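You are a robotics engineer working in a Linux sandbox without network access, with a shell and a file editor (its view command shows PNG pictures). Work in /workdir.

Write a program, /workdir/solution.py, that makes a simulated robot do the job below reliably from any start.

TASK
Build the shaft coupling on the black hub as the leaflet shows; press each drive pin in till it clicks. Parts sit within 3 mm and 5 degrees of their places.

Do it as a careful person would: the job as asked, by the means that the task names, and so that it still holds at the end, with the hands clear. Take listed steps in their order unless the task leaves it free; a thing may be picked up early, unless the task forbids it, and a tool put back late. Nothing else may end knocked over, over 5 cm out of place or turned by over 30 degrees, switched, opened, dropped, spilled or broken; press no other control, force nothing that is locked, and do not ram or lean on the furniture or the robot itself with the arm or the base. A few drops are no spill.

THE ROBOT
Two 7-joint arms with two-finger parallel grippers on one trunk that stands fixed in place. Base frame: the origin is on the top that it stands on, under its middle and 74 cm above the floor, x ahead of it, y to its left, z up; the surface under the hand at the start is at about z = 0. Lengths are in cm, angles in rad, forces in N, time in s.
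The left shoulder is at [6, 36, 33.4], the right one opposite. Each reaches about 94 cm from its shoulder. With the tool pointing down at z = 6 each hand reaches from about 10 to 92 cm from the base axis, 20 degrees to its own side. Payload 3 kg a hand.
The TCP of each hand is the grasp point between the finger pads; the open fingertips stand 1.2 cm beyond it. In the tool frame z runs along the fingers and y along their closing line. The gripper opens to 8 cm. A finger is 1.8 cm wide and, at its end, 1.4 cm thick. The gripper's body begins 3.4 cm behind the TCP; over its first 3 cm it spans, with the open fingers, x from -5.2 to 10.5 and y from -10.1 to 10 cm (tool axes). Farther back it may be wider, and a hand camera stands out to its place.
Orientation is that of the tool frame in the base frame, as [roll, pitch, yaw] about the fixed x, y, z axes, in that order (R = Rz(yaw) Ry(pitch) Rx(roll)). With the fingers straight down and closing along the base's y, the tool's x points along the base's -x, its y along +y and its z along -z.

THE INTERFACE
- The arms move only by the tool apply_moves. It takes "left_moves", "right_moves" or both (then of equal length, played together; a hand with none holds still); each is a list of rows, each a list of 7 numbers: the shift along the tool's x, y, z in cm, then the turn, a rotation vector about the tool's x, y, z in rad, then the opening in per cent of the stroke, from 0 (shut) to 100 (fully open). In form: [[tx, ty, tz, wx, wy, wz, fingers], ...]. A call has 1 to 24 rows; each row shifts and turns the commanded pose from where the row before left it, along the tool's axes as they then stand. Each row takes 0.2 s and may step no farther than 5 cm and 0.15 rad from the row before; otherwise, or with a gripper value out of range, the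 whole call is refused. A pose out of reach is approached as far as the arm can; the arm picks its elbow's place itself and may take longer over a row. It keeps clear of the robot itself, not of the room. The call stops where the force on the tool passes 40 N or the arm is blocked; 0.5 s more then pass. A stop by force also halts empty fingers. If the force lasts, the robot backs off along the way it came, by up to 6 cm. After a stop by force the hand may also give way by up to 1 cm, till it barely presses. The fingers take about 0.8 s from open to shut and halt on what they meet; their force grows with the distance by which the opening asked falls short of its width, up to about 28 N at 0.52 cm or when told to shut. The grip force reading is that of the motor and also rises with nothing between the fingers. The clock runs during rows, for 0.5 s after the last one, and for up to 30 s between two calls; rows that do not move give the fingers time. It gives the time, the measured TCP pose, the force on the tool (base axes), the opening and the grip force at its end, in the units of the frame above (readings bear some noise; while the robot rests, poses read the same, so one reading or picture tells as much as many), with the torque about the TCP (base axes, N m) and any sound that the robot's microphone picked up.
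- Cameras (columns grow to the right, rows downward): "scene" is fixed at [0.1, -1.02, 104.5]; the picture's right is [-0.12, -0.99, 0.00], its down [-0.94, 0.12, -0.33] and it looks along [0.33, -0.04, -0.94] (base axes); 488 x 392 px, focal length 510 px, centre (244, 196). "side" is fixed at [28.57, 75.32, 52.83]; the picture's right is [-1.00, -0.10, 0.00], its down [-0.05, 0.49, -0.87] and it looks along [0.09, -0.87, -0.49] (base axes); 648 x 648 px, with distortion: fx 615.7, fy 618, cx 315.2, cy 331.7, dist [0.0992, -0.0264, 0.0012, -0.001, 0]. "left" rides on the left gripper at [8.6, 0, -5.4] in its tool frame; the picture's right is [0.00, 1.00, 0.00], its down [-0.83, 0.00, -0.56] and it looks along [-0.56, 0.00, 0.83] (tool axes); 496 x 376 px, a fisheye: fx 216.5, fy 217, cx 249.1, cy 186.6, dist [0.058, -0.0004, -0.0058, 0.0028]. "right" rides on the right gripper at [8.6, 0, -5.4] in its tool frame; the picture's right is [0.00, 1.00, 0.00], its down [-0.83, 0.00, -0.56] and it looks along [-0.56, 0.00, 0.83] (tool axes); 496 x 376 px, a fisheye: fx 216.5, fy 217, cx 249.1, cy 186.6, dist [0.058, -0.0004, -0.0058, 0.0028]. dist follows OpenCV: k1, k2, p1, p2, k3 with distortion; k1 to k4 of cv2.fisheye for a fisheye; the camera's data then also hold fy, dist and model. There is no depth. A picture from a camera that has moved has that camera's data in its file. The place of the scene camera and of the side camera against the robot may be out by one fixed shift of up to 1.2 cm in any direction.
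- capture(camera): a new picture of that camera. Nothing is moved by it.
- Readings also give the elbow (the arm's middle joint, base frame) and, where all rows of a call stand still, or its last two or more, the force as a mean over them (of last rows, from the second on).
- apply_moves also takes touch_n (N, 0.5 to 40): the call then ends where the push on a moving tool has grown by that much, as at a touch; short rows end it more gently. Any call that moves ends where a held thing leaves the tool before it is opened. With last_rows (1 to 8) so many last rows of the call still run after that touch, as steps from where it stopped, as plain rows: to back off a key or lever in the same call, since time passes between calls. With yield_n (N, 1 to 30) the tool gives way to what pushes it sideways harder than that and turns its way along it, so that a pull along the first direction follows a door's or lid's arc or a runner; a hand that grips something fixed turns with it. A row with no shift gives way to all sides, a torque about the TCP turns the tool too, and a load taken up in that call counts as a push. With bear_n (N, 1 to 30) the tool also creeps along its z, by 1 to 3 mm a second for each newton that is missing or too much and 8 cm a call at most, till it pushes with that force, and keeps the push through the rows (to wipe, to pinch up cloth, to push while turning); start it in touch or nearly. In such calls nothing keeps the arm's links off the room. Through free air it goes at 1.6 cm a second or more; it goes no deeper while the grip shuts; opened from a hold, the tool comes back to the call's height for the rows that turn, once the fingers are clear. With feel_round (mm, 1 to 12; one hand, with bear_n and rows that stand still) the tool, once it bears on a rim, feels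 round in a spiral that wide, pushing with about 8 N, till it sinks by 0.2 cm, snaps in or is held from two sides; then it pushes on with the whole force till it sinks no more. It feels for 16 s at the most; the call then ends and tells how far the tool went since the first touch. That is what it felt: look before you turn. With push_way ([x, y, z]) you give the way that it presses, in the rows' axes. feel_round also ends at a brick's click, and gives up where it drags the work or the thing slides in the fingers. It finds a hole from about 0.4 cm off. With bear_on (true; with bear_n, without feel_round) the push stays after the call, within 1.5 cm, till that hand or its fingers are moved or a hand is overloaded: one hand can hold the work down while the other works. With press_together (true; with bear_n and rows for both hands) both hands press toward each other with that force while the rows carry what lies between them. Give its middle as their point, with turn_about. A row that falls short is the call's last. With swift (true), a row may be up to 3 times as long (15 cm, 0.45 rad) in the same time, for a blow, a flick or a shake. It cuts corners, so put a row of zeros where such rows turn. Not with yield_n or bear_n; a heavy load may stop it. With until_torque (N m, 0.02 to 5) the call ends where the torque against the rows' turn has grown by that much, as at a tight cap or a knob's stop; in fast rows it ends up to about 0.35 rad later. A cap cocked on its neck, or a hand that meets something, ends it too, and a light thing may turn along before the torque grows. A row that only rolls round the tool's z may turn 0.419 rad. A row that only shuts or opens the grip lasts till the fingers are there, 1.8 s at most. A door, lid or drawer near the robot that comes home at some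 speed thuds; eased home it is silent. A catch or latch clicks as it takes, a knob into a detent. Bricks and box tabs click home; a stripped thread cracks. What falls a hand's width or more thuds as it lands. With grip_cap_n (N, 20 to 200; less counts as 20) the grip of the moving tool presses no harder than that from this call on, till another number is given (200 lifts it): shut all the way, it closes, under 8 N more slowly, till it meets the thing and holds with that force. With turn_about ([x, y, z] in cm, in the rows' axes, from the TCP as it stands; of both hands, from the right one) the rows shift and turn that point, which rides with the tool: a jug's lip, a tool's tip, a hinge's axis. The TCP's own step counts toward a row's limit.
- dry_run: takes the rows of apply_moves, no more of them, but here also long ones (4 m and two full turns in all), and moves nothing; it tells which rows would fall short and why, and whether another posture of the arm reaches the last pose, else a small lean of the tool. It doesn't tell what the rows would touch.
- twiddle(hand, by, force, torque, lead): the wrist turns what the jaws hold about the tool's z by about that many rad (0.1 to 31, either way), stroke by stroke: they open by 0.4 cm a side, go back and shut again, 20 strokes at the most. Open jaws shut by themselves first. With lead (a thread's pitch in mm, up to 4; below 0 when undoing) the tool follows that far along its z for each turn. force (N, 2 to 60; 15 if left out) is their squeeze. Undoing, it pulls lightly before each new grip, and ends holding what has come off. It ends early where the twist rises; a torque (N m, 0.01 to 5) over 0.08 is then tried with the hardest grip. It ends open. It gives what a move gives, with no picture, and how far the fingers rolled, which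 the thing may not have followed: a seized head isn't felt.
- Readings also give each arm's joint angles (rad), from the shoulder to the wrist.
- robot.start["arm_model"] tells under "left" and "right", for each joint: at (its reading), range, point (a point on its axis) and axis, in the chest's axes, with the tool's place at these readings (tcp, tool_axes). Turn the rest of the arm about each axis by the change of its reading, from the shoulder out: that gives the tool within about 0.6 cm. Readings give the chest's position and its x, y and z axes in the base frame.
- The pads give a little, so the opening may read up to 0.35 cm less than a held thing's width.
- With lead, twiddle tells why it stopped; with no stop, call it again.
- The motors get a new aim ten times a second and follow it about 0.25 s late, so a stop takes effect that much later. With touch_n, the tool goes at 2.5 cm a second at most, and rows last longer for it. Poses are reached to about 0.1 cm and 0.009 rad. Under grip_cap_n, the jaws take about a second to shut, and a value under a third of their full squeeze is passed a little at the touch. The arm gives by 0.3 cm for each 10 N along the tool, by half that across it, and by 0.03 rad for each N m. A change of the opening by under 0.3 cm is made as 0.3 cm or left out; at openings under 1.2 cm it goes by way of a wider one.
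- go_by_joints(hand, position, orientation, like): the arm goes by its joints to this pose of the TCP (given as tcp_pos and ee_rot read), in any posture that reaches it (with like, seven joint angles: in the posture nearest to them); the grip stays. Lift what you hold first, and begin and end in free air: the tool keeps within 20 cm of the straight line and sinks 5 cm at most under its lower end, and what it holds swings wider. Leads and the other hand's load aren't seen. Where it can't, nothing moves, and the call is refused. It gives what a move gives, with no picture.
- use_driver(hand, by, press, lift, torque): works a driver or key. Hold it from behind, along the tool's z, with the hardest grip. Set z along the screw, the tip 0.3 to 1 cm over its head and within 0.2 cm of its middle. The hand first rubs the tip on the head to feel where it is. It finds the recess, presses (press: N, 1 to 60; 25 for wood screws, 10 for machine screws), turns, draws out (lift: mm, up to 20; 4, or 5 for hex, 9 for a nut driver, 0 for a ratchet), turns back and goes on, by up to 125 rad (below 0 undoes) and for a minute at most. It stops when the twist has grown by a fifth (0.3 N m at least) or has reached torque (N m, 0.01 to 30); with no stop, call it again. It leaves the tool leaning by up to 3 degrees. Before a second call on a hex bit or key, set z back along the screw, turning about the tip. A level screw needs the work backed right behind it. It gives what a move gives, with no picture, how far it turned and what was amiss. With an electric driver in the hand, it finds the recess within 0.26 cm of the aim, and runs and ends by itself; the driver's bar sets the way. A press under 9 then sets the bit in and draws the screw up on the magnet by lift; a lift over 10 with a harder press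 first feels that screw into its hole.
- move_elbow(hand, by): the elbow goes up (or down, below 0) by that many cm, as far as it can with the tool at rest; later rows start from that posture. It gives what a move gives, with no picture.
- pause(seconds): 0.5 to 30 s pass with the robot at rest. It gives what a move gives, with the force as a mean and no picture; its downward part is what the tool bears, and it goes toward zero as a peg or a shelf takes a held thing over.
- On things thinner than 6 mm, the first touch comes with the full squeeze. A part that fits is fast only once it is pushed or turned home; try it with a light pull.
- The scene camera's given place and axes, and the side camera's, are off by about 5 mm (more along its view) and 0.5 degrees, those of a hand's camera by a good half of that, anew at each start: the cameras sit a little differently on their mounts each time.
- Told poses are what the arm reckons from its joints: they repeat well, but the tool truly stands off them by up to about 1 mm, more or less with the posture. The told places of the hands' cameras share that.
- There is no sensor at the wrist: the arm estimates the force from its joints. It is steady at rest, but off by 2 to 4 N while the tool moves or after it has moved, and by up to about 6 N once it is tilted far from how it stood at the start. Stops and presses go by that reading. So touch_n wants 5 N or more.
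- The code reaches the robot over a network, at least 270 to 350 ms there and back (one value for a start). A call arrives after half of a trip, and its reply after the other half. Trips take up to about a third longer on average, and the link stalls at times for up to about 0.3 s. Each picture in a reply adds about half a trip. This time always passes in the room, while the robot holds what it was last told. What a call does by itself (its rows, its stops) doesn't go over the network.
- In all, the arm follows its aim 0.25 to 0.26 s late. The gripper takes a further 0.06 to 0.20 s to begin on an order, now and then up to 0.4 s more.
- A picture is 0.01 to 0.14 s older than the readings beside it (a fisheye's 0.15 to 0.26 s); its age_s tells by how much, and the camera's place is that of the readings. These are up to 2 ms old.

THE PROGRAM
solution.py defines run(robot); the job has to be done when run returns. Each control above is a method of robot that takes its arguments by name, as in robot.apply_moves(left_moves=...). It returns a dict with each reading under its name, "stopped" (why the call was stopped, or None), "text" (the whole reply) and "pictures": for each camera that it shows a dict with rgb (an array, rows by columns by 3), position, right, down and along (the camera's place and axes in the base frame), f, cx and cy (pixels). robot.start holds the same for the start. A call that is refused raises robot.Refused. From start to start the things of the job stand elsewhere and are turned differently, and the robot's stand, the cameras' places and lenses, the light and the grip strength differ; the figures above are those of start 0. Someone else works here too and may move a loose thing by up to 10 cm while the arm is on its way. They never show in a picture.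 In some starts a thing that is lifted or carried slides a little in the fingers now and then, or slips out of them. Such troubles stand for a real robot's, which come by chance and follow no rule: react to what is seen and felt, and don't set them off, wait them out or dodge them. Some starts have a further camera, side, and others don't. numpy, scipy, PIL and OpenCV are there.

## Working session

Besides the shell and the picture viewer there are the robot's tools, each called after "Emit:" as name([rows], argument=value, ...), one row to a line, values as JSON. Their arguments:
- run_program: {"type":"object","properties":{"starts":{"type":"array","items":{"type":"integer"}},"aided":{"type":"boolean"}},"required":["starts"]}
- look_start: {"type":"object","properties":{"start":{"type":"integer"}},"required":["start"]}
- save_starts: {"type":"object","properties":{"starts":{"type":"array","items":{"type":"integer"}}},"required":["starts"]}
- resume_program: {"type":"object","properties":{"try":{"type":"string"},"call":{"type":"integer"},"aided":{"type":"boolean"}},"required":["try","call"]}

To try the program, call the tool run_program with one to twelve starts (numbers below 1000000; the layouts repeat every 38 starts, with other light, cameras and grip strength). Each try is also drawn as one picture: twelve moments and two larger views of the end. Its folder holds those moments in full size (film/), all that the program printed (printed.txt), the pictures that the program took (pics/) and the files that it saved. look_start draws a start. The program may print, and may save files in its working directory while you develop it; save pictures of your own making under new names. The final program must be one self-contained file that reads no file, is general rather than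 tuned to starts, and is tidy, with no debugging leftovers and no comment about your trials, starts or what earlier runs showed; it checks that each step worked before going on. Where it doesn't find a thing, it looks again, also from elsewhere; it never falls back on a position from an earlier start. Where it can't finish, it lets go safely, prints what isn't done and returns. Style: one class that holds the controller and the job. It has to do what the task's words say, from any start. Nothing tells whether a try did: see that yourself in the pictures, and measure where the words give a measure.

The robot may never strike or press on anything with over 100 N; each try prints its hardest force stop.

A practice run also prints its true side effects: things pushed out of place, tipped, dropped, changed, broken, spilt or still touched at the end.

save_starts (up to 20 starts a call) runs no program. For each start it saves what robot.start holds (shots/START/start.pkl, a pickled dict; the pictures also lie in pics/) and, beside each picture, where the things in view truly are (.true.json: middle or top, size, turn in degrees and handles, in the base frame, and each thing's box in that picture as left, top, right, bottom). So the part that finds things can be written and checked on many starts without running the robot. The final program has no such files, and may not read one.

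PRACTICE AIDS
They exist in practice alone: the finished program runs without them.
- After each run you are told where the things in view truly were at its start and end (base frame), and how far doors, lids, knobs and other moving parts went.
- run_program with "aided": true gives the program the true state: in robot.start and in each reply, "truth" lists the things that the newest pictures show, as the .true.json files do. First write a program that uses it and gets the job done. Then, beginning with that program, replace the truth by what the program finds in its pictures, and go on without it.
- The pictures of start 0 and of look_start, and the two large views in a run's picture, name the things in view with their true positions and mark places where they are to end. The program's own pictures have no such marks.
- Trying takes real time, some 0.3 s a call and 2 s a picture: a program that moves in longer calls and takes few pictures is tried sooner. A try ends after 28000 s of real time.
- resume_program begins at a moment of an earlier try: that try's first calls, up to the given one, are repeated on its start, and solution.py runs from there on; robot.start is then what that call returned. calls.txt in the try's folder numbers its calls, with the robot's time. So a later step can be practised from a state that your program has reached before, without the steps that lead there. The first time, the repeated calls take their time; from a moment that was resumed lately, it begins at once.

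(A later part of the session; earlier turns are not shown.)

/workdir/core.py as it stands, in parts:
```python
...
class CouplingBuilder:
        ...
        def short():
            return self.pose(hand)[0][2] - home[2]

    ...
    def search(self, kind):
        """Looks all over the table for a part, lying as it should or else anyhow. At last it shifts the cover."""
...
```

```bash
cd /workdir; cat src/a_vision.py; for f in det.py offl.py loc.py fp.py dev.py proxy.py exp.py exp_diag.py build.sh final.sh; do echo "#### $f"; cat $f; done
```

```text
def corrected(view, fix):
    """The view with its camera shifted and turned by a small correction in the camera's own axes."""
    position, axes = view.told
    return changed(view, position=position + axes @ fix[:3], axes=axes @ Rotation.from_rotvec(fix[3:]).as_matrix())


def project(view, points):
    local = (points - view.position) @ view.axes
    off_axis = np.hypot(local[..., 0], local[..., 1]) + 1e-9
    angle = np.arctan2(off_axis, local[..., 2])
    radius = angle * np.polyval([*view.dist[::-1], 1], np.minimum(angle, 1.5) ** 2)
    return local[..., :2] * (radius / off_axis)[..., None] * view.focal + view.centre


def masked(view, *shapes):
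    """The view with what the shapes (sets of points) hide blanked out."""
    hidden = np.zeros(view.image.shape[:2], np.uint8)
    for points in shapes:
        pixels = project(view, points[:, :3])
        cv2.fillConvexPoly(hidden, cv2.convexHull(pixels.round().astype(np.int32)), 1)
    return changed(view, image=np.where(cv2.dilate(hidden, np.ones((3, 3)))[..., None], np.float32("nan"), view.image))


def sample(view, pixels):
    """Red, green and blue at the pixels, as multiples of the table's; NaN where the view shows nothing."""
    pixels = np.asarray(pixels, np.float32)
    flat = pixels if pixels.ndim == 3 else pixels.reshape(1, -1, 2)
    values = cv2.remap(view.image, flat[..., 0], flat[..., 1], cv2.INTER_LINEAR, borderValue=(np.nan,) * 3)
    return np.moveaxis(values.reshape(pixels.shape[:-1] + (3,)), -1, 0)


def top_view(view, corners, z, cell, within=np.inf):
    """A rectangle of the level plane at height z, up to so far from the camera: its points and their colours."""
    x, y = (np.arange(max(c - within, low), max(min(c + within, high), c - within + 1, low + 1), cell)
            for c, low, high in zip(view.position, *corners))
    points = np.stack(np.meshgrid(x, y, [z], indexing="ij"), -1)[:, :, 0]
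    return points, colours(view, points)


def shadow(view, points):
    """Where the lines of sight through the points meet the table."""
    return points + (points - view.position) * points[..., 2:] / (view.position[2] - points[..., 2:])


def colours(view, points):
    """Which materials show at the points, from colour ratios against the green top."""
    red, green, blue = sample(view, project(view, points))
    warm, cool, light = np.log(red / green), np.log(blue / green), np.log(green)
    grey = (warm > 0.09) & (warm < 0.36) & (cool > -0.02) & (warm + cool > 0.19)
    return Record(shown=np.isfinite(green), table=(np.abs(warm) < 0.1) & (np.abs(cool) < 0.09) & (light > -2),
                  pale=grey & (light > -0.3), dark=grey & (cool > 0.1) & (light <= -0.3), buffer=warm > 0.75,
                  collar=(warm > 0.12) & (cool < -0.16) & (cool < -0.95 * warm),
                  wood=(warm > 0.25) & (warm < 0.8) & (cool < -0.3 * warm) & (cool > -0.95 * warm))


def stencil(cell, reach):
    steps = np.arange(-np.ceil(reach / cell), np.ceil(reach / cell) + 1) * cell
    return np.meshgrid(steps, steps, indexing="ij")


def share(mask, shape):
    """At every cell, the share of the stencil's shape that the mask fills."""
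    return cv2.filter2D(mask.astype(np.float32), -1, shape.astype(np.float32) / shape.sum(),
                        borderType=cv2.BORDER_CONSTANT)


def peaks(score, least, cells):
    """Cells where the score passes `least` and is the highest within so many cells, best first."""
    score = score.copy()
    while score.max() > least:
        i, j = np.unravel_index(score.argmax(), score.shape)
        yield i, j, float(score[i, j])
        cv2.circle(score, (int(j), int(i)), int(cells), -1.0, -1)


def largest_patch(mask, cells):
    """The largest connected part of a mask that is at least so many cells wide."""
    wide = cv2.morphologyEx(mask.astype(np.uint8), cv2.MORPH_OPEN, np.ones((cells, cells)))
    labels = cv2.connectedComponents(wide)[1]
    return labels == 1 + np.bincount(labels.ravel(), minlength=2)[1:].argmax()


def outline(view, xy, radius, bottom, top, count=32):
    """The silhouette of an upright cylinder: its top rim on the far side, its foot on the near side."""
    points, outward = circle(at(xy), radius, count)
    points[:, 2] = np.where(((points - view.position) * outward).sum(1) > 0, top, bottom)
    return points, outward


def pin_outline(view, centre, way):
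    """The bright part of a lying pin, `way` leading from its thick end to its thin one."""
    stations = np.r_[np.linspace(0.3, PIN_SHANK - 0.3, 7), np.linspace(PIN_SHANK + 0.3, PIN.height - 0.3, 4)]
    spine = centre + 0.12 * UP + np.outer(stations - PIN.height / 2, way)
    radii = np.where(stations < PIN_SHANK, PIN.radius, PIN_THIN)[:, None] * 0.88
    sight = centre - view.position
    across = np.cross(way, sight) / np.linalg.norm(np.cross(way, sight))
    points, outward = [spine + radii * across, spine - radii * across], [across + 0 * spine, -across + 0 * spine]
    angles = np.linspace(-0.7, 0.7, 5)[:, None]
    for sign, radius in ((-1, PIN.radius - 0.1), (1, PIN_THIN - 0.1)):
        end = centre + sign * way * (PIN.height / 2 - 0.05)
        points.append(end + radius * (np.cos(angles) * UP + np.sin(angles) * np.cross(UP, way)))
        outward.append(sign * way + 0 * angles)
    return np.concatenate(points), np.concatenate(outward)


def taper(view, xy, yaw):
    """By how much a lying pin is wider at its rear than at its front."""
    along, across = np.meshgrid(np.linspace(1.0, 1.8, 9), np.linspace(-0.95, 0.95, 20))
    ends = (at(xy, PIN.radius) + np.stack([side * along, across, 0 * along], -1) @ turn_z(yaw).T for side in (-1, 1))
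    rear, front = (np.nan_to_num(ink("grey", *sample(view, project(view, end)))).mean() for end in ends)
    return float(np.clip(1.9 * (rear - front), -0.3, 0.3))


def stands_upright(view, xy):
    """Whether a buffer shows its dark bore on top. The contrast fades with the distance."""
    top = at(xy, PARTS["buffer"].height)
    bore, wall = (sample(view, project(view, circle(top, radius, 16)[0]))[0].mean() for radius in (0.4, 1.0))
    return not bore / wall > 0.45 + np.linalg.norm(view.position - top) / 130


def box_outline(view, xy, yaw, half, top):
    """The silhouette of a box that stands on the table."""
    steps = np.array([-0.8, -0.6, -0.4, 0.4, 0.6, 0.8])
    local = np.array([(s, side, 0) for side in (-1, 1) for s in steps]
                     + [(side, s, 0) for side in (-1, 1) for s in steps])
    points, outward = at(xy) + (local * at(half)) @ turn_z(yaw).T, np.trunc(local) @ turn_z(yaw).T
    points[:, 2] = np.where(((points - view.position) * outward).sum(1) > 0, top, 0)
    return points, outward


def foot_outline(middle, yaw, half):
    """The straight line in which a board that faces against `yaw` meets the table."""
    along = np.outer(np.linspace(-half, half, 24), heading(yaw + np.pi / 2))
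    return at(middle) + along, 0 * along - heading(yaw)


def ink(name, red, green, blue):
    """A quantity that is high on a material and low on what surrounds it."""
    if name == "grey":
        return np.clip(np.log(red * blue / green ** 2) / 0.36, 0, 1)
    if name == "wood":
        return np.clip(np.log(red / green) / 0.45, 0, 1)
    return {"light": green, "shade": -green, "buffer": red - green, "collar": (red + green) / 2 - blue}[name]


def edge_near(view, points, outward, material, reach):
    """Where the ink falls off most steeply near each outline point."""
    pixels = project(view, points)
    ways = project(view, points + 0.02 * outward) - pixels
    ways /= np.linalg.norm(ways, axis=1, keepdims=True)
    steps = np.arange(-reach - 0.75, reach + 0.8, 0.25)
    profile = ink(material, *sample(view, pixels[:, None] + steps[:, None] * ways[:, None]))
    fall = np.nan_to_num(profile[:, :-6] - profile[:, 6:])
    best = fall[:, 1:-1].argmax(1) + 1
    before, peak, after = (fall[np.arange(len(best)), best + k] for k in (-1, 0, 1))
    offset = steps[best + 3] + 0.125 * np.clip((before - after) / np.minimum(before - 2 * peak + after, -1e-6), -1, 1)
    shown = np.isfinite(profile[:, np.abs(steps) < 2.3]).all(1)
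    return Record(pixels=pixels + offset[:, None] * ways, ways=ways, shown=shown,
                  found=shown & (peak > 0.15) & (peak >= np.maximum(before, after)))


def fit_edges(model, guess, spread, reaches=(5, 3, 2, 2)):
    """Fits model(x) -> [(view, points, outward, material)] to the edges in the pictures.

    Returns x and how well it fits, from 0 to 1."""
    x = guess = np.array(guess, float)
    for reach in reaches:
        edges = [edge_near(*outline, reach) for outline in model(x)]

        def misses(x):
            return np.concatenate([((project(view, points) - edge.pixels) * edge.ways).sum(1)[edge.found]
                                   for (view, points, _, _), edge in zip(model(x), edges)])

        def residuals(x):
            miss = misses(x) * 4 / reach
            return np.r_[reach / 4 * np.sign(miss) * np.sqrt(np.log1p(miss ** 2)), 0.3 * (x - guess) / spread]

        x = least_squares(residuals, x, x_scale=spread, max_nfev=12).x
    shown = np.concatenate([edge.shown for edge in edges])
    return x, np.exp(-misses(x) ** 2).sum() / max(shown.sum(), 0.4 * len(shown))
#### det.py
import pickle,os,numpy as np,cv2,core as c,offl
from hubpics import pics
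def setup(run,cal):
    P=pics('runs/'+run); N=sorted(P); b=offl.builder()
    if os.path.exists(run+'.pkl'):
        st,fix=pickle.load(open(run+'.pkl','rb')); vars(b).update(st)
        for h in fix: b.arms[h].lens_fix=fix[h]
        return b,P
    i=[i for i,n in enumerate(N) if n>cal][0]
    offl.calib(b,[P[n] for n in N[i:i+4]]); offl.calib(b,[P[n] for n in N[i+4:i+8]])
    b.find_fixtures([offl.view(b,P[n]) for n in N[:8]])
    pickle.dump(({k:getattr(b,k) for k in('hub','rack','leaflet','table')},{h:a.lens_fix for h,a in b.arms.items()}),open(run+'.pkl','wb'))
    return b,P
def state(b,xy,yaw,kinds):
    b.hub=c.changed(b.hub,xy=np.array(xy),yaw=np.radians(yaw)); b.stacks=[['pin','collar','buffer'][:k] for k in kinds]+[['spacer']]
def scores(b,v,kind):
    cell=.25; points,seen=c.top_view(b.unexplained(v,kind),b.table,2.5,cell,v.position[2])
    mask,r=getattr(seen,c.COLOUR[kind]),np.hypot(*c.stencil(cell,5.5))
    score=c.share(mask,r<c.PARTS[kind].radius)-3*c.share(mask,(r>4)&(r<5.5))
    return [(points[i,j,:2].round(1).tolist(),round(s,2)) for i,j,s in c.peaks(score,.04,4/cell) if c.apart(points[i,j],b.hub.xy)<10]
if __name__=='__main__':
    b,P=setup('034_start168',23)
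    for n in sorted(P):
        if not 329<=n<=480: continue
        state(b,(31.87,-2.93),-31.8,[2,2,2,2,1 if n<390 else 2,1]); v=offl.view(b,P[n])
        if c.apart(v.position,b.hub.xy)<v.position[2]: print(n,v.position.round(),scores(b,v,'collar'),len(b.odd_spots(v,'collar')))
    b,P=setup('034_start165',53)
    for n in sorted(P):
        if not 617<=n<=790: continue
        if n<680: state(b,(20.45,7.9),17,[3,3,3,2,2,2])
        elif n<705: state(b,(20.3,7.8),17,[3,3,3,3,2,2])
        else: state(b,(20.25,7.75),17,[3,3,3,3,3,2])
        v=offl.view(b,P[n])
        if c.apart(v.position,b.hub.xy)<v.position[2]: print(n,v.position.round(),scores(b,v,'buffer'),len(b.odd_spots(v,'buffer')))
#### offl.py
import pickle,json,glob,numpy as np,cv2,core as c
from hubpics import pics,load
from scipy.spatial.transform import Rotation
S=pickle.load(open('shots/0/start.pkl','rb'))
class R0:
    start=S; Refused=Exception
    def note(s,*a): pass
def builder():
    return c.CouplingBuilder(R0())
MOUNT=np.array([[0,1,0],[-0.83,0,-0.56],[-0.56,0,0.83]]).T
p=S['pictures']['left']; b0=builder(); P,A=b0.pose('left')
MOUNT=Rotation.from_matrix(A.T@np.transpose([p[k] for k in('right','down','along')])).as_matrix(); LENS=A.T@(np.array(p['position'])-P)
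def view(b,f,width=8.0):
    v,im,j=load(f); hand=f.split('_')[-1][:-5]
    axes=Rotation.from_matrix(v.axes).as_matrix()@MOUNT.T; pos=v.position-axes@LENS
    b.reading=dict(b.reading); b.reading[hand+'_tcp_pos']=pos; b.reading[hand+'_ee_rot']=Rotation.from_matrix(axes).as_euler('xyz'); b.reading[hand+'_width']=width
    return b.view_of(hand,dict(j,rgb=im[...,::-1]))
def calib(b,fs):
    views=[view(b,f) for f in fs]; hand=views[0].hand; places=[]
    for v in views:
        b.hub=b.measure([v],b.spot_discs(v,'hub')[0] if b.hub is None else b.hub); places.append(b.hub.xy)
    x,fit=c.fit_edges(lambda x:[o for v in views for o in b.part_outlines(c.corrected(v,x[4:]),"hub",x[:2],*x[2:4])],[*np.mean(places[1:],0),b.hub.yaw,0,*b.arms[hand].lens_fix],[0.5,0.5,0.1,0.03,0.3,0.3,0.3,0.005,0.005,0.005],(16,12,8,5,3,2,2))
    b.arms[hand].lens_fix=x[4:]; b.hub=c.changed(b.hub,xy=x[:2],yaw=x[2],rise=x[3]); print(hand,x.round(3),round(fit,2))
if __name__=='__main__':
    print(LENS)
    P=pics('runs/034_start168'); N=sorted(P); print([(n,P[n].split('_')[-1][0]) for n in N[:20]])
    b=builder(); calib(b,[P[n] for n in N[8:12]]); calib(b,[P[n] for n in N[12:16]])
    for n in N[16:]:
        if n>390: break
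        v=view(b,P[n],2.3)
        if c.apart(v.tool[0],b.hub.xy)>14 or abs(v.position[2]-18.5)>2.5: continue
        b.stacks=[[] for _ in range(7)]
        best=None
        if n>230:
            b.stacks[6]=['spacer']
            for i in range(6):
                col=c.colours(v,c.circle(c.at(b.site(i),4.6),1.0,16)[0]).collar.mean()
                b.stacks[i]=['pin']+['collar']*int(col>.25)
        h=b.measure([v],b.hub); print(n,v.hand,h.xy.round(2),round(np.degrees(h.yaw),1),round(h.rise,2),round(h.fit,2),[len(s) for s in b.stacks],'az',round(np.degrees(c.azimuth_of(v.tool[1]))),[b.site(i,h).round(2) for i in range(6) if c.apart(b.site(i,h),(27.8,-5.3))<1])
#### loc.py
import pickle,sys,glob,re,numpy as np,cv2,core as c,core_old as o,offl,det,tops
from multiprocessing import Pool
class R(offl.R0):
    def note(s,*a):
        if a[0]=='LOCATE': s.d=a[3]
    def fitted(s,*a): pass
def both(b,kind,near,views):
    out=[]
    for m in (o,c):
        b.robot=R(); b.robot.d=0; s=m.CouplingBuilder.locate(b,kind,near,views); out.append((s and np.r_[s.xy,s.z],b.robot.d))
    return out
def job(run):
    T=open(f'runs/{run}/out.txt').read().split('\n'); res=[]; groups=[]; last=None
    for e,b,v in tops.views(run,'look_round'):
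        if last is None or e['n']-last>5 or len(groups[-1])==4: groups.append([])
        groups[-1].append((e,b,v)); last=e['n']
    seen=set()
    for g in groups:
        e,b,_=g[-1]; i=next(k for k,l in enumerate(T) if l.startswith(f"{e['n']} ")); l=next((l for l in T[i:i+6] if l.startswith('LOCATE')),None)
        if not l or not e['truth']: continue
        kind=l.split()[1]; near=np.array(re.search(r'\[(.*?)\]',l).group(1).split(),float)
        if c.apart(near,b.hub.xy)>11 or (kind,*np.round(near/2)) in seen: continue
        seen.add((kind,*np.round(near/2)))
        r=both(b,kind,near,[x[2] for x in g]); tr=[np.array(t['centre']) for x in g for t in x[0]['truth'] if kind in t['name']]
        f=lambda p:'None' if p is None else str(np.round(min((t-p for t in tr),key=np.linalg.norm),1)) if tr else 'phantom'
        res.append(f"{run} {e['n']} {kind} {sum(map(len,b.stacks))} z{'' if r[1][0] is None else round(r[1][0][2],1)} old {f(r[0][0])} {r[0][1]} new {f(r[1][0])} {r[1][1]}")
    return res
if __name__=='__main__':
    b,P=det.setup('034_start168',23); det.state(b,(31.87,-2.93),-31.8,[2,2,2,2,2,1])
    print(both(b,'collar',np.array([30.5,-3.9,2.5]),[offl.view(b,P[n]) for n in (461,464,466,468)]),'true 29 -4.4 5')
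    b,P=det.setup('034_start165',53); det.state(b,(20.25,7.75),17,[3,3,3,3,3,2])
    print(both(b,'buffer',np.array([17,8.1,2.5]),[offl.view(b,P[n]) for n in (778,780,783,785)]),'true 17 8.6 5.1')
    with Pool(6) as p:
        for r in p.map(job,[f.split('/')[1] for f in sorted(glob.glob('runs/02[23]_*/log.pkl'))]): [print(x) for x in r]
#### fp.py
import glob,numpy as np,core as c,tops,det,offl
from multiprocessing import Pool
def job(run):
    out={k:[] for k in('pin','collar','buffer')}
    for e,b,v in tops.views(run,'fit/'):
        if b.hub is None or c.apart(v.position,b.hub.xy)>v.position[2]-4 or b.arms[e['hand']].load and 'hub' not in e['who']: continue
        n=sum(map(len,b.stacks)); k='pin' if n<7 else 'collar' if n<13 else 'buffer'
        if 'hub' in e['who']: b.hub=b.measure([v],b.hub)
        out[k].append((max([s for p,s in det.scores(b,v,k) if c.apart(p,b.hub.xy)<7.5],default=0),e['n']))
    return run,{k:(len(x),[y for y in sorted(x)[-3:] if y[0]]) for k,x in out.items()}
if __name__=='__main__':
    with Pool(6) as p:
        for r in p.map(job,[f.split('/')[1] for f in sorted(glob.glob('runs/033_*/log.pkl'))]): print(*r)
    def show(b,tag,kind,p):
        g=b.stray_grasp(c.Record(kind=kind,xy=np.array(p[:2]),z=p[2],yaw=0.,long=False)); print(tag,g and (g.hand,round(g.turn,2),g.tilt,g.opening,g.offset.round(2),round(g.cost,1)))
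    b,P=det.setup('034_start168',23)
    det.state(b,(31.87,-2.93),-31.8,[2,2,2,2,1,1]); show(b,'168 free','collar',(29.0,-4.4,5.0))
    det.state(b,(31.87,-2.93),-31.8,[2,2,2,2,2,1]); show(b,'168 trapped','collar',(29.11,-4.24,5.02))
    b,P=det.setup('034_start165',53)
    det.state(b,(20.4,7.85),17,[3,3,3,2,2,2]); show(b,'165 free','buffer',(16.9,7.9,5.3))
    for k in ([3,3,3,3,3,2],[3,3,2,3,3,2],[3,3,3,2,3,2],[3,3,2,2,3,2]):
        det.state(b,(20.25,7.75),17,k); show(b,f'165 {k}','buffer',(17.11,8.49,5.2))
#### dev.py
import glob,re,numpy as np,core as c,tops,loc
from multiprocessing import Pool
def job(run):
    L=open(f'runs/{run}/out.txt').read().split('\n'); rows=[]; V=[]
    for e,b,v in tops.views(run,'seat/look_at_hub'):
        load=b.arms[e['hand']].load
        if load.kind not in('collar','buffer'): continue
        hub=b.hub=b.measure([v],b.hub); i=next(i for i in range(6) if load.kind not in b.stacks[i]); s=b.site(i)
        if load.kind=='collar': V.append((b,v))
        x,fit=c.fit_edges(lambda x:[b.stack_outlines(v,x,['pin'],hub.rise)[0]],s,[.1,.1],(4,3,2))
        d=(v.tool[1].T@c.at(x-s))[:2]; sh,_,lf=b.measure_load(v)
        k=next(k for k,l in enumerate(L) if l.startswith(f"{e['n']} ")); k=next(j for j in range(k,len(L)) if L[j].startswith('SHORT'))
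        short=np.array(re.search(r'\[(.*?)\]',L[k]).group(1).split(),float); j=k+1
        while 'thread' in L[j]: j+=1
        P=lambda s:np.array(re.search(r'\[(.*?)\]',s).group(1).split(','),float)
        t=float(L[j-1].split()[1])-float(L[k-1].split()[1]) if j>k+1 else 0
        went=(v.tool[1].T@(P(L[j-1])-P(L[k-1])+short))[:2] if j>k+1 else (v.tool[1].T@short)[:2]
        rows.append([load.kind=='buffer',*d,fit,t,*went,*(load.axes@sh),e['hand']=='left',int(run[-3:])])
    ph=[loc.both(V[-1][0],'pin',c.at(V[-1][0].hub.xy,2.5),[v for _,v in sub])[1] for sub in (V[:4],V[-4:],V[::2]+V[-1:])]
    return rows,ph
if __name__=='__main__':
    with Pool(6) as p: R=p.map(job,[f.split('/')[1] for f in sorted(glob.glob('runs/033_*/log.pkl'))])
    print('phantoms',[x for r in R for x in r[1] if x[0] is not None])
    A=np.array([x for r in R for x in r[0]],float); np.save('dev.npy',A)
    for k in(0,1):
        a=A[A[:,0]==k]; D=np.hypot(a[:,1],a[:,2]); print('kind',k,'rms',a[:,1:3].std(0).round(3),a[:,1:3].mean(0).round(3),'fit',np.percentile(a[:,3],[5,50]).round(2))
        for lo,hi in((0,.04),(.04,.07),(.07,.1),(.1,1)):
            m=(D>=lo)&(D<hi); print('  dev',lo,hi,m.sum(),'felt',(a[m,4]>0).mean().round(2),'time',a[m,4].mean().round(1))
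        print('  corr went~dev',np.corrcoef(a[:,1],a[:,5])[0,1].round(2),np.corrcoef(a[:,2],a[:,6])[0,1].round(2),'went x~load x,z',np.corrcoef(a[:,7],a[:,5])[0,1].round(2),np.corrcoef(a[:,9],a[:,5])[0,1].round(2),'went y~load y',np.corrcoef(a[:,8],a[:,6])[0,1].round(2),a[:,7:10].std(0).round(3))
#### proxy.py


import pickle, time, traceback
class Proxy:
    def __init__(s,robot):
        s._r=robot; s.start=robot.start; s.Refused=robot.Refused; s.out=open('out.txt','w',buffering=1); s.n=0; s.truth=robot.start.get('truth'); s.b=None; s.wall={}; s.t0=time.time()
    def watch(s,b):
        import copy
        s.b=b; s.L=[]; old=b.view_of; oldm=b.measure
        def view_of(hand,pic):
            p=dict(pic); p['png']=cv2.imencode('.png',p.pop('rgb'))[1]
            s.L.append(dict(n=s.n,who=s.who,hand=hand,pic=p,pose=b.pose(hand),opening=b.reading[hand+'_width'],truth=s.truth,state=copy.deepcopy({k:getattr(b,k) for k in('arms','parts','hub','stacks','rack','leaflet','table')})))
            return old(hand,pic)
        def measure(views,part):
            import sys
            r=oldm(views,part); f=sys._getframe(1); f=f.f_back if f.f_code.co_name[0]=='<' else f
            if f.f_code.co_name not in('spot_parts','find_hub'): s.note('     m',part.kind,len(views),r.xy.round(2),round(r.yaw,3),'rise',round(r.rise,2),'fit',round(r.fit,2),s.off(r))
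            return r
        b.view_of=view_of; b.measure=measure
    def off(s,r):
        if not s.truth: return ''
        t=min(s.truth,key=lambda t:apart(t['centre'],r.xy))
        return ('err',(r.xy-t['centre'][:2]).round(2).tolist()) if apart(t['centre'],r.xy)<1.5 else ''
    def fitted(s,kind,xy):
        T=[t for t in s.truth or [] if {'cover':'driven'}.get(kind,kind) in t['name'] and apart(t['centre'],xy)<3]
        return [(np.round(np.array(t['centre'])-at(xy),2).tolist(),t['tilt']) for t in T]
    def save(s): s.note('WALL',s.wall,time.time()-s.t0,time.process_time(),time.ctime(s.t0)); pickle.dump(s.L,open('log.pkl','wb'))
    def note(s,*a): print(*a,file=s.out)
    def __getattr__(s,name):
        def f(**k):
            import sys
            fr=sys._getframe(1); who=[]
            while fr and fr.f_code.co_name not in('run','build'):
                if fr.f_code.co_name[0]!='<': who.append(fr.f_code.co_name)
                fr=fr.f_back
            who=s.who='/'.join(who[::-1])
            h=k.get('hand') or k.get('camera') or ('left' if 'left_moves' in k else 'right')
            t0=time.time()
            try: r=getattr(s._r,name)(**k)
            except s.Refused as e:
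                s.note('   REFUSED',who,h,np.round(k.get('position',0),1),np.round(k.get('like',0),2),str(e)[:150]); raise
            s.wall[name]=s.wall.get(name,0)+time.time()-t0; s.n+=1; s.truth=r.get('truth',s.truth)
            if name=='pause': s.note(s.n,who,'PAUSE',r['left_width'],r['left_grip_force'],r['right_width'],r['right_grip_force']); return r
            if name=='capture': s.note(s.n,who,h,'PIC'); return r
            ex=[l[:170] for l in r['text'].split('\n') if not l.startswith(('left_','right_','chest','time','left joints','right joints','stops so','head pan'))]
            if name=='dry_run': s.note(s.n,who,h,ex); return r
            s.note(s.n,r['time_s'],who,h[0],r[h+'_tcp_pos'],'F',r[h+'_contact_force'],'w',r[h+'_width'],r[h+'_grip_force'],*([np.round(r[h+'_joint angles'],1)] if name=='go_by_joints' else []),*ex,s.inhand(r,h))
            return r
        return f
    def inhand(s,r,h):
        if not s.truth or not s.b or not s.b.arms[h].load: return ''
        p=np.array(r[h+'_tcp_pos']); R=Rotation.from_euler('xyz',r[h+'_ee_rot']).as_matrix()
        t=min(s.truth,key=lambda t:np.linalg.norm(t['centre']-p))
        return f"<{t['name'][-6:]} {np.round(R.T@(t['centre']-p),2)} {t['tilt']}>" if np.linalg.norm(t['centre']-p)<4 else ''
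#### exp.py

def run(robot):
    robot=Proxy(robot); b=CouplingBuilder(robot); robot.watch(b)
    try: b.build()
    except Exception: robot.note(traceback.format_exc()); print(traceback.format_exc()[-400:])
    robot.save()
#### exp_diag.py

def run(robot):
    robot=Proxy(robot); robot.start=dict(robot.start); robot.start.setdefault('arm_model',MODEL)
    b=CouplingBuilder(robot); robot.watch(b)
    hand=min(OTHER,key=lambda h:b.pose(h)[0][2]); arm=b.arms[hand]
    def tell(tag):
        r=robot.capture(camera=hand); p,R=b.pose(hand); T=r['truth']
        ring=min((t for t in T if 'collar' in t['name'] or 'buffer' in t['name']),key=lambda t:np.linalg.norm(np.array(t['centre'])-p))
        pin=min((t for t in T if 'pin' in t['name']),key=lambda t:apart(t['centre'],p),default=None)
        hub=[t for t in T if 'driving' in t['name']]
        print(tag[:22],p,b.reading[hand+'_contact_force'],b.reading[hand+'_width'],b.reading[hand+'_grip_force'],ring['centre'],ring['tilt'],(R.T@(ring['centre']-p)).round(2),round(b.reading['time_s']),[l[-60:] for l in b.reading['text'].split('\n') if 'first touch' in l],(b.reading['stopped'] or '')[30:75])
        return ring
    ring=tell('start'); kind=ring['name'].split()[-1]; shape=PARTS[kind]
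    arm.opening=0 if kind=='collar' else shape.width-0.5
    home=b.pose(hand)[0]-(PIN_TOP+1.5-shape.seat)*UP
    old=b.move
    def move(*a,**k):
        r=old(*a,**k); tell(str({x:k[x] for x in k if x!='axes'})); return r
    b.move=move
    try: b.thread(hand,kind,home)
    except Exception as e: print(e)
    b.release(hand,shape.width+0.6)
    print(b.press(hand,kind,home[:2]))
#### build.sh
#!/bin/bash
# build.sh [extra files]: assemble solution.py from src/
cd /workdir
python3 - "$@" <<'PY'
import sys,glob
head=open('src/a_head.py').read(); i=head.index('\n\nclass CouplingBuilder')
s=head[:i]+open('src/a_vision.py').read()+head[i:]+''.join(open(f).read() for f in sorted(glob.glob('src/[b-y]_*.py')))
open('core.py','w').write(s)
for f in sys.argv[1:]: s+=open(f).read()
if len(sys.argv)>1: open('solution.py','w').write(s)
PY
#### final.sh
#!/bin/bash
# final.sh: the tidy solution.py, without the logging calls
cd /workdir; ./build.sh
grep -v 'self.robot.note(' core.py > solution.py
printf '\n\ndef run(robot):\n    CouplingBuilder(robot).build()\n' >> solution.py
python3 -c "import solution"
```

```bash
cd /workdir; cp solution_f3.py solution.py; ls runs/034_start168; sed -n 328,348p runs/034_start168/calls.txt | cut -c1-260; echo; sed -n 632,660p runs/034_start165/calls.txt | cut -c1-260; cat runs/034_start168/printed.txt runs/034_start165/printed.txt; cat felt.py
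```

```text
calls.txt
film
film.png
pics
printed.txt
solution.py
328 756.7 s go_by_joints
329 757.1 s capture
330 758.8 s go_by_joints
331 760.3 s apply_moves
332 763.0 s apply_moves
333 780.5 s apply_moves
334 795.0 s apply_moves
335 796.6 s apply_moves
336 797.9 s apply_moves
337 799.0 s apply_moves
338 802.0 s apply_moves
339 803.3 s apply_moves
340 804.6 s apply_moves
341 806.9 s apply_moves
342 808.4 s apply_moves
343 810.0 s apply_moves
344 811.5 s pause
345 813.0 s pause
346 814.6 s pause
347 816.7 s apply_moves
348 818.0 s apply_moves

632 1406.3 s apply_moves
633 1407.9 s apply_moves
634 1412.1 s go_by_joints
635 1412.5 s capture
636 1414.7 s go_by_joints
637 1416.1 s apply_moves
638 1418.6 s apply_moves
639 1425.2 s apply_moves
640 1442.4 s apply_moves
641 1444.5 s apply_moves
642 1445.9 s apply_moves
643 1447.1 s apply_moves
644 1448.8 s apply_moves
645 1452.4 s apply_moves
646 1453.7 s apply_moves
647 1459.0 s go_by_joints
648 1462.5 s go_by_joints
649 1462.8 s capture
650 1464.5 s apply_moves
651 1465.7 s go_by_joints
652 1466.1 s capture
653 1469.3 s apply_moves
654 1470.8 s apply_moves
655 1472.2 s apply_moves
656 1473.8 s apply_moves
657 1475.6 s apply_moves
658 1478.2 s go_by_joints
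659 1478.5 s capture
660 1481.0 s go_by_joints
Trouble: the right hand has not got hold of the collar
Trouble: the right hand has not got hold of the collar
Trouble: no collar is to be seen
Trouble: no collar is to be seen
Trouble: no collar is to be seen
Trouble: no collar is to be seen
Trouble: no collar is to be seen
Trouble: no collar is to be seen
Trouble: no collar is to be seen
Trouble: no collar is to be seen
Giving up: fit fails time after time
Not fitted: collar, buffer, buffer, buffer, buffer, buffer, buffer, cover
Trouble: the buffer does not go home
Giving up: fit fails time after time
Not fitted: buffer, cover
import glob,re,sys,numpy as np
tot={}
for f in sorted(glob.glob(f'runs/{sys.argv[1]}_start*/out.txt')):
    L=[l for l in open(f).read().split('\n') if not l.startswith('SHORT')]; kind=None; out=[]
    for i,l in enumerate(L):
        m=re.match(r'\s+m (\w+) 2 ',l)
        if m: kind=m.group(1)
        if 'seat/thread/lower' in l and 'seat/thread' not in L[i-1]:
            tot.setdefault(kind,[0,0])[0]+=1
            j=i; seq=[]
            while 'seat/thread' in L[j]: seq.append(L[j]); j+=1
            fr=[k for k,s in enumerate(seq) if 'first touch' in s]
            if fr and kind!='pin':
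                tot[kind][1]+=1
                P=[np.array(re.search(r'\[(.*?)\]',s).group(1).split(','),float) for s in seq]
                d=P[-1]-P[fr[0]-1]; dt=float(seq[fr[0]].split()[1])-float(seq[fr[0]-1].split()[1])
                out.append(f"{kind[:2]}{seq[0].split()[0]}{seq[0].split()[3]}({d[0]*10:.1f},{d[1]*10:.1f})z{P[fr[0]-1][2]:.1f}/{dt:.0f}s"+'!'*(len(fr)-1))
    print(f[14:17],*out)
print(tot)
```

```bash
cd /workdir; python3 - <<'E'
import glob,re,numpy as np
# after thread: what is short at release, for rings, in logged runs; number of feels; press result
rows=[]
for f in sorted(glob.glob('runs/0[23][0-9]_*/out.txt')):
    L=open(f).read().split('\n')
    for k,l in enumerate(L):
        if l.startswith('SHORT') and l.split()[1] in('collar','buffer','spacer'):
            kind=l.split()[1]; short=np.array(re.search(r'\[(.*?)\]',l).group(1).split(),float)
            P=lambda s:np.array(re.search(r'\[(.*?)\]',s).group(1).split(','),float)
            try:
                j=k+1; zs=[short[2]]; ts=[]; t=float(L[k-1].split()[1]); p0=P(L[k-1])
                while 'thread' in L[j] and 'PAUSE' not in L[j]:
                    zs.append(round(P(L[j])[2]-p0[2]+short[2],2)); ts.append(round(float(L[j].split()[1])-t)); t=float(L[j].split()[1]); j+=1
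            except Exception as e: continue
            nxt=next((x for x in L[j:j+25] if x.startswith(('PRESS','TROUBLE'))),'')
            rows.append((f.split('/')[1],kind,zs,ts,nxt))
print(len(rows))
for kind in('collar','buffer','spacer'):
    R=[r for r in rows if r[1]==kind]; print(kind,len(R),'nfeel',np.bincount([len(r[3]) for r in R]),'final short pct',np.percentile([r[2][-1] for r in R],[1,50,90,99]).round(2))
    for r in R:
        if r[2][-1]>0.3 or len(r[3])>1 or 'TROUBLE' in r[4] or (r[4] and abs(float(r[4].split()[-1]))>.3): print('  ',r)
E
```

```text
1010
collar 466 nfeel [257 191  18] final short pct [-0.11 -0.01  0.02  0.52]
   ('021_start12', 'collar', [np.float64(3.02), np.float64(2.4), np.float64(-0.1)], [7, 14], 'PRESS collar False 0.0')
   ('021_start15', 'collar', [np.float64(2.95), np.float64(2.35), np.float64(-0.03)], [5, 11], 'PRESS collar False 0.06')
   ('021_start29', 'collar', [np.float64(3.0), np.float64(2.42), np.float64(2.47)], [4, 17], 'PRESS collar False 3.06')
   ('022_start0', 'collar', [np.float64(2.22), np.float64(2.04), np.float64(0.49)], [18, 16], 'PRESS collar False 0.02')
   ('022_start31', 'collar', [np.float64(2.98), np.float64(2.49), np.float64(2.54)], [17, 6], 'PRESS collar False 2.38')
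   ('022_start37', 'collar', [np.float64(2.89), np.float64(2.16), np.float64(-0.2)], [5, 8], 'PRESS collar False 0.07')
   ('022_start37', 'collar', [np.float64(0.66), np.float64(0.57), np.float64(0.58)], [18, 17], 'PRESS collar False 0.8')
   ('022_start37', 'collar', [np.float64(2.78), np.float64(0.46), np.float64(0.43)], [3, 7], 'PRESS collar False 0.02')
   ('023_start69', 'collar', [np.float64(2.89), np.float64(2.08), np.float64(-0.03)], [3, 5], 'PRESS collar False 0.01')
   ('023_start72', 'collar', [np.float64(2.88), np.float64(2.34), np.float64(1.77)], [4, 8], 'PRESS collar False 0.05')
   ('023_start75', 'collar', [np.float64(2.8), np.float64(2.07), np.float64(0.02)], [8, 4], 'PRESS collar False 0.03')
   ('024_start103', 'collar', [np.float64(3.01), np.float64(2.42), np.float64(2.26)], [6, 17], 'PRESS collar False 0.01')
   ('027_start127', 'collar', [np.float64(2.82), np.float64(2.19), np.float64(-0.03)], [3, 6], 'PRESS collar False -0.01')
   ('027_start128', 'collar', [np.float64(3.05), np.float64(2.32), np.float64(-0.07)], [6, 8], 'PRESS collar False 0.03')
   ('027_start129', 'collar', [np.float64(2.94), np.float64(2.28), np.float64(-0.0)], [4, 7], 'PRESS collar False 0.02')
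   ('027_start130', 'collar', [np.float64(3.19), np.float64(0.39), np.float64(0.37)], [4, 6], 'PRESS collar False 0.07')
   ('027_start132', 'collar', [np.float64(2.97), np.float64(2.31), np.float64(-0.07)], [11, 8], 'PRESS collar False 0.06')
   ('033_start150', 'collar', [np.float64(2.92), np.float64(2.16), np.float64(-0.02)], [3, 6], 'PRESS collar False 0.07')
buffer 460 nfeel [  5 359  96] final short pct [-0.73 -0.11  0.08  1.15]
   ('020_start1', 'buffer', [np.float64(2.18), np.float64(1.34), np.float64(1.29)], [7, 7], 'PRESS buffer False 1.59')
   ('020_start1', 'buffer', [np.float64(2.23), np.float64(1.67), np.float64(1.38)], [6, 13], 'PRESS buffer False 1.76')
   ('020_start1', 'buffer', [np.float64(2.19), np.float64(1.09), np.float64(0.28)], [10, 11], 'PRESS buffer False 0.06')
   ('020_start13', 'buffer', [np.float64(2.07), np.float64(1.11), np.float64(0.31)], [8, 8], 'PRESS buffer False 0.05')
   ('020_start14', 'buffer', [np.float64(2.07), np.float64(0.55), np.float64(-0.35)], [10, 8], 'PRESS buffer False 0.02')
   ('020_start19', 'buffer', [np.float64(2.17), np.float64(1.01), np.float64(0.46)], [4, 9], 'PRESS buffer False 0.05')
   ('020_start2', 'buffer', [np.float64(1.96), np.float64(1.03), np.float64(-0.1)], [6, 10], 'PRESS buffer False 0.05')
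   ('020_start27', 'buffer', [np.float64(2.05), np.float64(0.63), np.float64(-0.19)], [4, 5], 'PRESS buffer False 0.03')
   ('020_start5', 'buffer', [np.float64(2.14), np.float64(1.49), np.float64(-0.47)], [3, 4], 'PRESS buffer False 0.0')
   ('020_start5', 'buffer', [np.float64(2.0), np.float64(0.54), np.float64(-0.11)], [6, 4], 'PRESS buffer False -0.02')
   ('020_start5', 'buffer', [np.float64(1.98), np.float64(0.86), np.float64(0.26)], [4, 5], 'PRESS buffer False 0.06')
   ('020_start6', 'buffer', [np.float64(2.08), np.float64(1.09), np.float64(0.5)], [7, 9], 'PRESS buffer False 0.02')
   ('020_start6', 'buffer', [np.float64(2.07), np.float64(1.22), np.float64(0.42)], [4, 10], 'PRESS buffer False 0.02')
   ('020_start8', 'buffer', [np.float64(1.93), np.float64(0.26), np.float64(-0.38)], [6, 9], 'PRESS buffer False 0.03')
   ('020_start8', 'buffer', [np.float64(2.03), np.float64(1.0), np.float64(0.42)], [5, 12], 'PRESS buffer False 0.03')
   ('021_start12', 'buffer', [np.float64(1.95), np.float64(0.69), np.float64(-0.15)], [6, 8], 'PRESS buffer False -0.01')
   ('021_start15', 'buffer', [np.float64(2.17), np.float64(1.55), np.float64(0.96)], [6, 3], 'PRESS buffer False 0.07')
   ('021_start15', 'buffer', [np.float64(2.07), np.float64(0.66), np.float64(-0.11)], [6, 6], 'PRESS buffer False 0.07')
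   ('021_start16', 'buffer', [np.float64(2.03), np.float64(0.63), np.float64(-0.38)], [6, 8], 'PRESS buffer False 0.04')
   ('021_start16', 'buffer', [np.float64(2.07), np.float64(1.15), np.float64(0.5)], [5, 15], 'PRESS buffer False 0.03')
   ('021_start21', 'buffer', [np.float64(2.13), np.float64(1.09), np.float64(0.53)], [4, 8], 'PRESS buffer False -0.03')
   ('021_start21', 'buffer', [np.float64(1.84), np.float64(0.91), np.float64(0.22)], [5, 7], 'PRESS buffer False -0.02')
   ('021_start21', 'buffer', [np.float64(2.14), np.float64(1.16), np.float64(-0.36)], [6, 8], 'PRESS buffer False 0.04')
   ('021_start22', 'buffer', [np.float64(2.01), np.float64(1.1), np.float64(-0.38)], [5, 14], 'PRESS buffer False 0.07')
   ('021_start22', 'buffer', [np.float64(1.89), np.float64(0.99), np.float64(-0.07)], [3, 9], 'PRESS buffer False 0.07')
   ('021_start23', 'buffer', [np.float64(2.1), np.float64(1.16), np.float64(0.41)], [4, 8], 'PRESS buffer False 0.05')
   ('021_start23', 'buffer', [np.float64(1.98), np.float64(0.55), np.float64(-0.19)], [4, 4], 'PRESS buffer False 0.03')
   ('021_start24', 'buffer', [np.float64(2.11), np.float64(0.85), np.float64(-0.02)], [6, 10], 'PRESS buffer False 0.04')
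   ('021_start24', 'buffer', [np.float64(2.1), np.float64(0.77), np.float64(0.28)], [6, 8], 'PRESS buffer False 0.01')
   ('021_start25', 'buffer', [np.float64(2.12), np.float64(1.11), np.float64(0.42)], [5, 18], 'PRESS buffer False 0.01')
   ('021_start29', 'buffer', [np.float64(1.96), np.float64(0.75), np.float64(-0.1)], [4, 6], 'PRESS buffer False 0.02')
   ('022_start0', 'buffer', [np.float64(0.0)], [], 'PRESS buffer False -0.8')
   ('022_start0', 'buffer', [np.float64(1.6), np.float64(0.7), np.float64(0.53)], [18, 17], 'PRESS buffer False 1.02')
   ('022_start0', 'buffer', [np.float64(1.08), np.float64(0.73), np.float64(0.52)], [17, 17], 'PRESS buffer False -0.72')
   ('022_start28', 'buffer', [np.float64(2.03), np.float64(0.78), np.float64(0.27)], [6, 5], 'PRESS buffer False 0.05')
   ('022_start3', 'buffer', [np.float64(2.06), np.float64(1.1), np.float64(0.9)], [7, 7], 'PRESS buffer False 0.06')
   ('022_start33', 'buffer', [np.float64(2.02), np.float64(0.96), np.float64(-0.12)], [6, 11], 'PRESS buffer False 0.01')
   ('022_start34', 'buffer', [np.float64(2.12), np.float64(0.95), np.float64(0.08)], [5, 9], 'PRESS buffer False -0.03')
   ('022_start37', 'buffer', [np.float64(2.15), np.float64(1.39), np.float64(0.36)], [3, 19], 'PRESS buffer False -0.01')
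   ('022_start37', 'buffer', [np.float64(2.02), np.float64(-0.31)], [8], 'PRESS buffer False -0.73')
   ('022_start37', 'buffer', [np.float64(2.04), np.float64(-0.3)], [8], 'PRESS buffer False -0.72')
   ('022_start37', 'buffer', [np.float64(2.01), np.float64(-0.31)], [4], 'PRESS buffer False -0.71')
   ('022_start7', 'buffer', [np.float64(2.08), np.float64(0.63), np.float64(-0.05)], [6, 10], 'PRESS buffer False 0.03')
   ('022_start7', 'buffer', [np.float64(2.19), np.float64(1.6), np.float64(-0.42)], [6, 19], 'PRESS buffer False 0.01')
   ('022_start7', 'buffer', [np.float64(2.02), np.float64(0.73), np.float64(-0.09)], [7, 9], 'PRESS buffer False 0.01')
   ('022_start7', 'buffer', [np.float64(1.98), np.float64(0.64), np.float64(-0.02)], [3, 6], 'PRESS buffer False 0.04')
   ('023_start47', 'buffer', [np.float64(2.11), np.float64(1.03), np.float64(0.66)], [5, 12], 'PRESS buffer False 1.63')
   ('023_start47', 'buffer', [np.float64(2.07), np.float64(1.1), np.float64(-0.02)], [4, 15], 'PRESS buffer False 0.05')
   ('023_start56', 'buffer', [np.float64(2.01), np.float64(1.26), np.float64(0.88)], [4, 8], 'PRESS buffer False 0.01')
   ('023_start69', 'buffer', [np.float64(2.13), np.float64(1.39), np.float64(-0.47)], [4, 5], 'PRESS buffer False 0.04')
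   ('023_start70', 'buffer', [np.float64(2.08), np.float64(0.75), np.float64(0.1)], [5, 10], 'PRESS buffer False 0.03')
   ('023_start70', 'buffer', [np.float64(2.01), np.float64(1.08), np.float64(0.29)], [6, 8], 'PRESS buffer False 0.06')
   ('023_start71', 'buffer', [np.float64(2.08), np.float64(1.03), np.float64(-0.18)], [4, 10], 'PRESS buffer False 0.02')
   ('023_start71', 'buffer', [np.float64(2.02), np.float64(0.97), np.float64(0.03)], [9, 5], 'PRESS buffer False 1.22')
   ('023_start72', 'buffer', [np.float64(2.16), np.float64(1.39), np.float64(1.13)], [3, 13], 'PRESS buffer False 1.75')
   ('023_start72', 'buffer', [np.float64(2.14), np.float64(1.52), np.float64(1.15)], [5, 12], 'PRESS buffer False 1.62')
   ('023_start75', 'buffer', [np.float64(2.11), np.float64(0.82), np.float64(-0.02)], [7, 8], 'PRESS buffer False -0.02')
   ('023_start76', 'buffer', [np.float64(1.98), np.float64(0.94), np.float64(0.29)], [7, 7], 'PRESS buffer False 0.04')
   ('023_start80', 'buffer', [np.float64(2.12), np.float64(0.89), np.float64(0.08)], [6, 12], 'PRESS buffer False 0.05')
   ('023_start80', 'buffer', [np.float64(2.18), np.float64(1.29), np.float64(-0.23)], [9, 16], 'PRESS buffer False 0.07')
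   ('024_start101', 'buffer', [np.float64(2.18), np.float64(1.04), np.float64(0.48)], [6, 7], 'PRESS buffer False 0.06')
   ('024_start101', 'buffer', [np.float64(1.92), np.float64(0.58), np.float64(-0.39)], [5, 8], 'PRESS buffer False 0.06')
   ('024_start101', 'buffer', [np.float64(1.94), np.float64(0.6), np.float64(-0.45)], [5, 5], 'PRESS buffer False 0.05')
   ('024_start102', 'buffer', [np.float64(2.17), np.float64(1.58), np.float64(-0.17)], [10, 7], 'PRESS buffer False 0.12')
   ('024_start105', 'buffer', [np.float64(1.92), np.float64(1.3), np.float64(-0.8)], [8, 6], 'PRESS buffer False 0.02')
   ('024_start107', 'buffer', [np.float64(1.98), np.float64(0.52), np.float64(-0.34)], [5, 6], 'PRESS buffer False 0.07')
   ('024_start108', 'buffer', [np.float64(2.03), np.float64(1.45), np.float64(-0.48)], [5, 8], 'PRESS buffer False 0.05')
   ('024_start109', 'buffer', [np.float64(2.04), np.float64(1.3), np.float64(-0.96)], [7, 7], 'PRESS buffer False 0.04')
   ('024_start109', 'buffer', [np.float64(2.05), np.float64(0.89), np.float64(-0.25)], [4, 6], 'PRESS buffer False 0.05')
   ('024_start110', 'buffer', [np.float64(2.19), np.float64(1.58), np.float64(1.21)], [10, 11], 'PRESS buffer False 0.02')
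   ('024_start111', 'buffer', [np.float64(2.13), np.float64(1.11), np.float64(-0.31)], [6, 16], 'PRESS buffer False 0.06')
   ('027_start124', 'buffer', [np.float64(1.98), np.float64(1.06), np.float64(0.41)], [6, 12], 'PRESS buffer False 0.07')
   ('027_start124', 'buffer', [np.float64(1.98), np.float64(0.61), np.float64(-0.12)], [4, 5], 'PRESS buffer False 0.05')
   ('027_start124', 'buffer', [np.float64(2.07), np.float64(1.25), np.float64(1.15)], [6, 6], 'PRESS buffer False 0.02')
   ('027_start125', 'buffer', [np.float64(1.92), np.float64(0.54), np.float64(-0.65)], [5, 9], 'PRESS buffer False 0.03')
   ('027_start126', 'buffer', [np.float64(1.91), np.float64(1.01), np.float64(0.38)], [3, 10], 'PRESS buffer False 0.03')
   ('027_start126', 'buffer', [np.float64(1.9), np.float64(1.15), np.float64(-0.71)], [6, 10], 'PRESS buffer False 0.03')
   ('027_start127', 'buffer', [np.float64(2.0), np.float64(0.68), np.float64(-0.03)], [5, 6], 'PRESS buffer False -0.01')
   ('027_start127', 'buffer', [np.float64(2.02), np.float64(0.9), np.float64(-0.15)], [6, 11], 'PRESS buffer False 0.01')
   ('027_start127', 'buffer', [np.float64(1.95), np.float64(0.99), np.float64(0.27)], [8, 13], 'PRESS buffer False 0.01')
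   ('027_start128', 'buffer', [np.float64(2.15), np.float64(0.51), np.float64(-0.13)], [5, 8], 'PRESS buffer False 0.02')
   ('027_start129', 'buffer', [np.float64(1.96), np.float64(0.77), np.float64(0.18)], [5, 10], 'PRESS buffer False 0.03')
   ('027_start131', 'buffer', [np.float64(2.06), np.float64(1.12), np.float64(0.42)], [5, 14], 'PRESS buffer False 0.03')
   ('027_start132', 'buffer', [np.float64(2.15), np.float64(1.3), np.float64(0.96)], [5, 15], 'PRESS buffer False 0.04')
   ('027_start132', 'buffer', [np.float64(1.98), np.float64(0.94), np.float64(0.35)], [6, 7], 'PRESS buffer False 0.03')
   ('027_start134', 'buffer', [np.float64(2.0), np.float64(1.28), np.float64(-0.08)], [5, 15], 'PRESS buffer False 0.03')
   ('027_start134', 'buffer', [np.float64(1.99), np.float64(0.35), np.float64(-0.22)], [6, 9], 'PRESS buffer False 0.02')
   ('027_start153', 'buffer', [np.float64(2.15), np.float64(0.91), np.float64(-0.09)], [5, 10], 'PRESS buffer False 0.02')
   ('033_start149', 'buffer', [np.float64(2.08), np.float64(1.44), np.float64(-0.63)], [5, 5], 'PRESS buffer False 0.0')
   ('033_start150', 'buffer', [np.float64(2.05), np.float64(0.48), np.float64(-0.16)], [6, 7], 'PRESS buffer False 0.05')
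   ('033_start151', 'buffer', [np.float64(2.01), np.float64(0.65), np.float64(-0.32)], [4, 8], 'PRESS buffer False 0.03')
   ('033_start152', 'buffer', [np.float64(1.91), np.float64(0.59), np.float64(-0.11)], [6, 6], 'PRESS buffer False 0.02')
   ('033_start152', 'buffer', [np.float64(1.99), np.float64(0.27), np.float64(-0.43)], [8, 8], 'PRESS buffer False 0.01')
   ('033_start156', 'buffer', [np.float64(2.16), np.float64(1.32), np.float64(1.15)], [4, 17], 'PRESS buffer False 0.27')
   ('033_start157', 'buffer', [np.float64(2.24), np.float64(1.42), np.float64(-0.37)], [5, 9], 'PRESS buffer False 0.02')
   ('033_start157', 'buffer', [np.float64(2.17), np.float64(0.53), np.float64(-0.35)], [6, 10], 'PRESS buffer False 0.02')
   ('033_start157', 'buffer', [np.float64(2.12), np.float64(1.46), np.float64(-0.43)], [3, 7], 'PRESS buffer False 0.03')
   ('033_start157', 'buffer', [np.float64(2.0), np.float64(0.51), np.float64(-0.3)], [4, 4], 'PRESS buffer False 0.04')
   ('033_start157', 'buffer', [np.float64(1.99), np.float64(1.4), np.float64(-0.27)], [4, 8], 'PRESS buffer False 0.03')
   ('033_start173', 'buffer', [np.float64(1.99), np.float64(0.84), np.float64(-0.3)], [5, 12], 'PRESS buffer False 0.06')
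spacer 84 nfeel [36 42  6] final short pct [-0.16  0.    0.04  0.7 ]
   ('020_start27', 'spacer', [np.float64(1.59), np.float64(0.94), np.float64(0.92)], [3, 6], 'PRESS spacer False 1.32')
   ('020_start28', 'spacer', [np.float64(1.43), np.float64(0.81), np.float64(-0.06)], [8, 8], 'PRESS spacer False 0.02')
   ('021_start21', 'spacer', [np.float64(0.98), np.float64(0.78), np.float64(-0.15)], [7, 5], 'PRESS spacer False 0.03')
   ('021_start22', 'spacer', [np.float64(1.18), np.float64(0.75), np.float64(0.66)], [6, 7], 'PRESS spacer False 0.06')
   ('022_start32', 'spacer', [np.float64(1.27), np.float64(0.74), np.float64(-0.04)], [6, 7], 'PRESS spacer False 0.04')
   ('024_start110', 'spacer', [np.float64(1.32), np.float64(0.76), np.float64(0.42)], [7, 7], 'PRESS spacer False 0.06')
```

```bash
cd /workdir; cat ed.py; (time python3 dev.py) 2>&1 | tail -20
```

```text
def sub(f,a,b,cnt=1):
    p='/workdir/src/'+f; s=open(p).read(); assert a in s,(f,a[:60]); open(p,'w').write(s.replace(a,b) if cnt==0 else s.replace(a,b,cnt))
def fn(f,name,new):
    import re
    p='/workdir/src/'+f; s=open(p).read(); m=re.search(r'^( *)(@staticmethod\n *)?def '+name+r'\(',s,re.M); assert m,name
    ind=m.group(1); e=re.compile(r'\n+(?= {0,%d}[^ \n])'%len(ind)).search(s,s.index(':\n',m.end()))
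    j=e.start() if e else len(s.rstrip('\n'))
    open(p,'w').write(s[:m.start()]+new.strip('\n')+s[j:] if new.strip() else s[:m.start()].rstrip('\n')+s[j:])
phantoms [(array([24.18012097,  4.5011495 ,  1.85317726]), np.float64(0.45)), (array([24.19646434,  8.06991204,  4.90666667]), np.float64(0.27))]
kind 0 rms [0.054 0.034] [0.019 0.001] fit [0.53 0.73]
  dev 0 0.04 25 felt 0.24 time 1.1
  dev 0.04 0.07 28 felt 0.32 time 2.5
  dev 0.07 0.1 16 felt 0.5 time 3.8
  dev 0.1 1 3 felt 0.67 time 4.3
  corr went~dev 0.01 0.18 went x~load x,z -0.38 -0.39 went y~load y -0.49 [0.091 0.078 0.095]
kind 1 rms [0.047 0.038] [0.035 0.006] fit [0.54 0.74]
  dev 0 0.04 26 felt 1.0 time 5.3
  dev 0.04 0.07 24 felt 1.0 time 6.0
  dev 0.07 0.1 12 felt 1.0 time 9.1
  dev 0.1 1 10 felt 1.0 time 7.1
  corr went~dev 0.13 -0.08 went x~load x,z -0.03 -0.4 went y~load y -0.52 [0.035 0.079 0.096]

real	0m27.407s
user	0m48.440s
sys	0m0.961s
```

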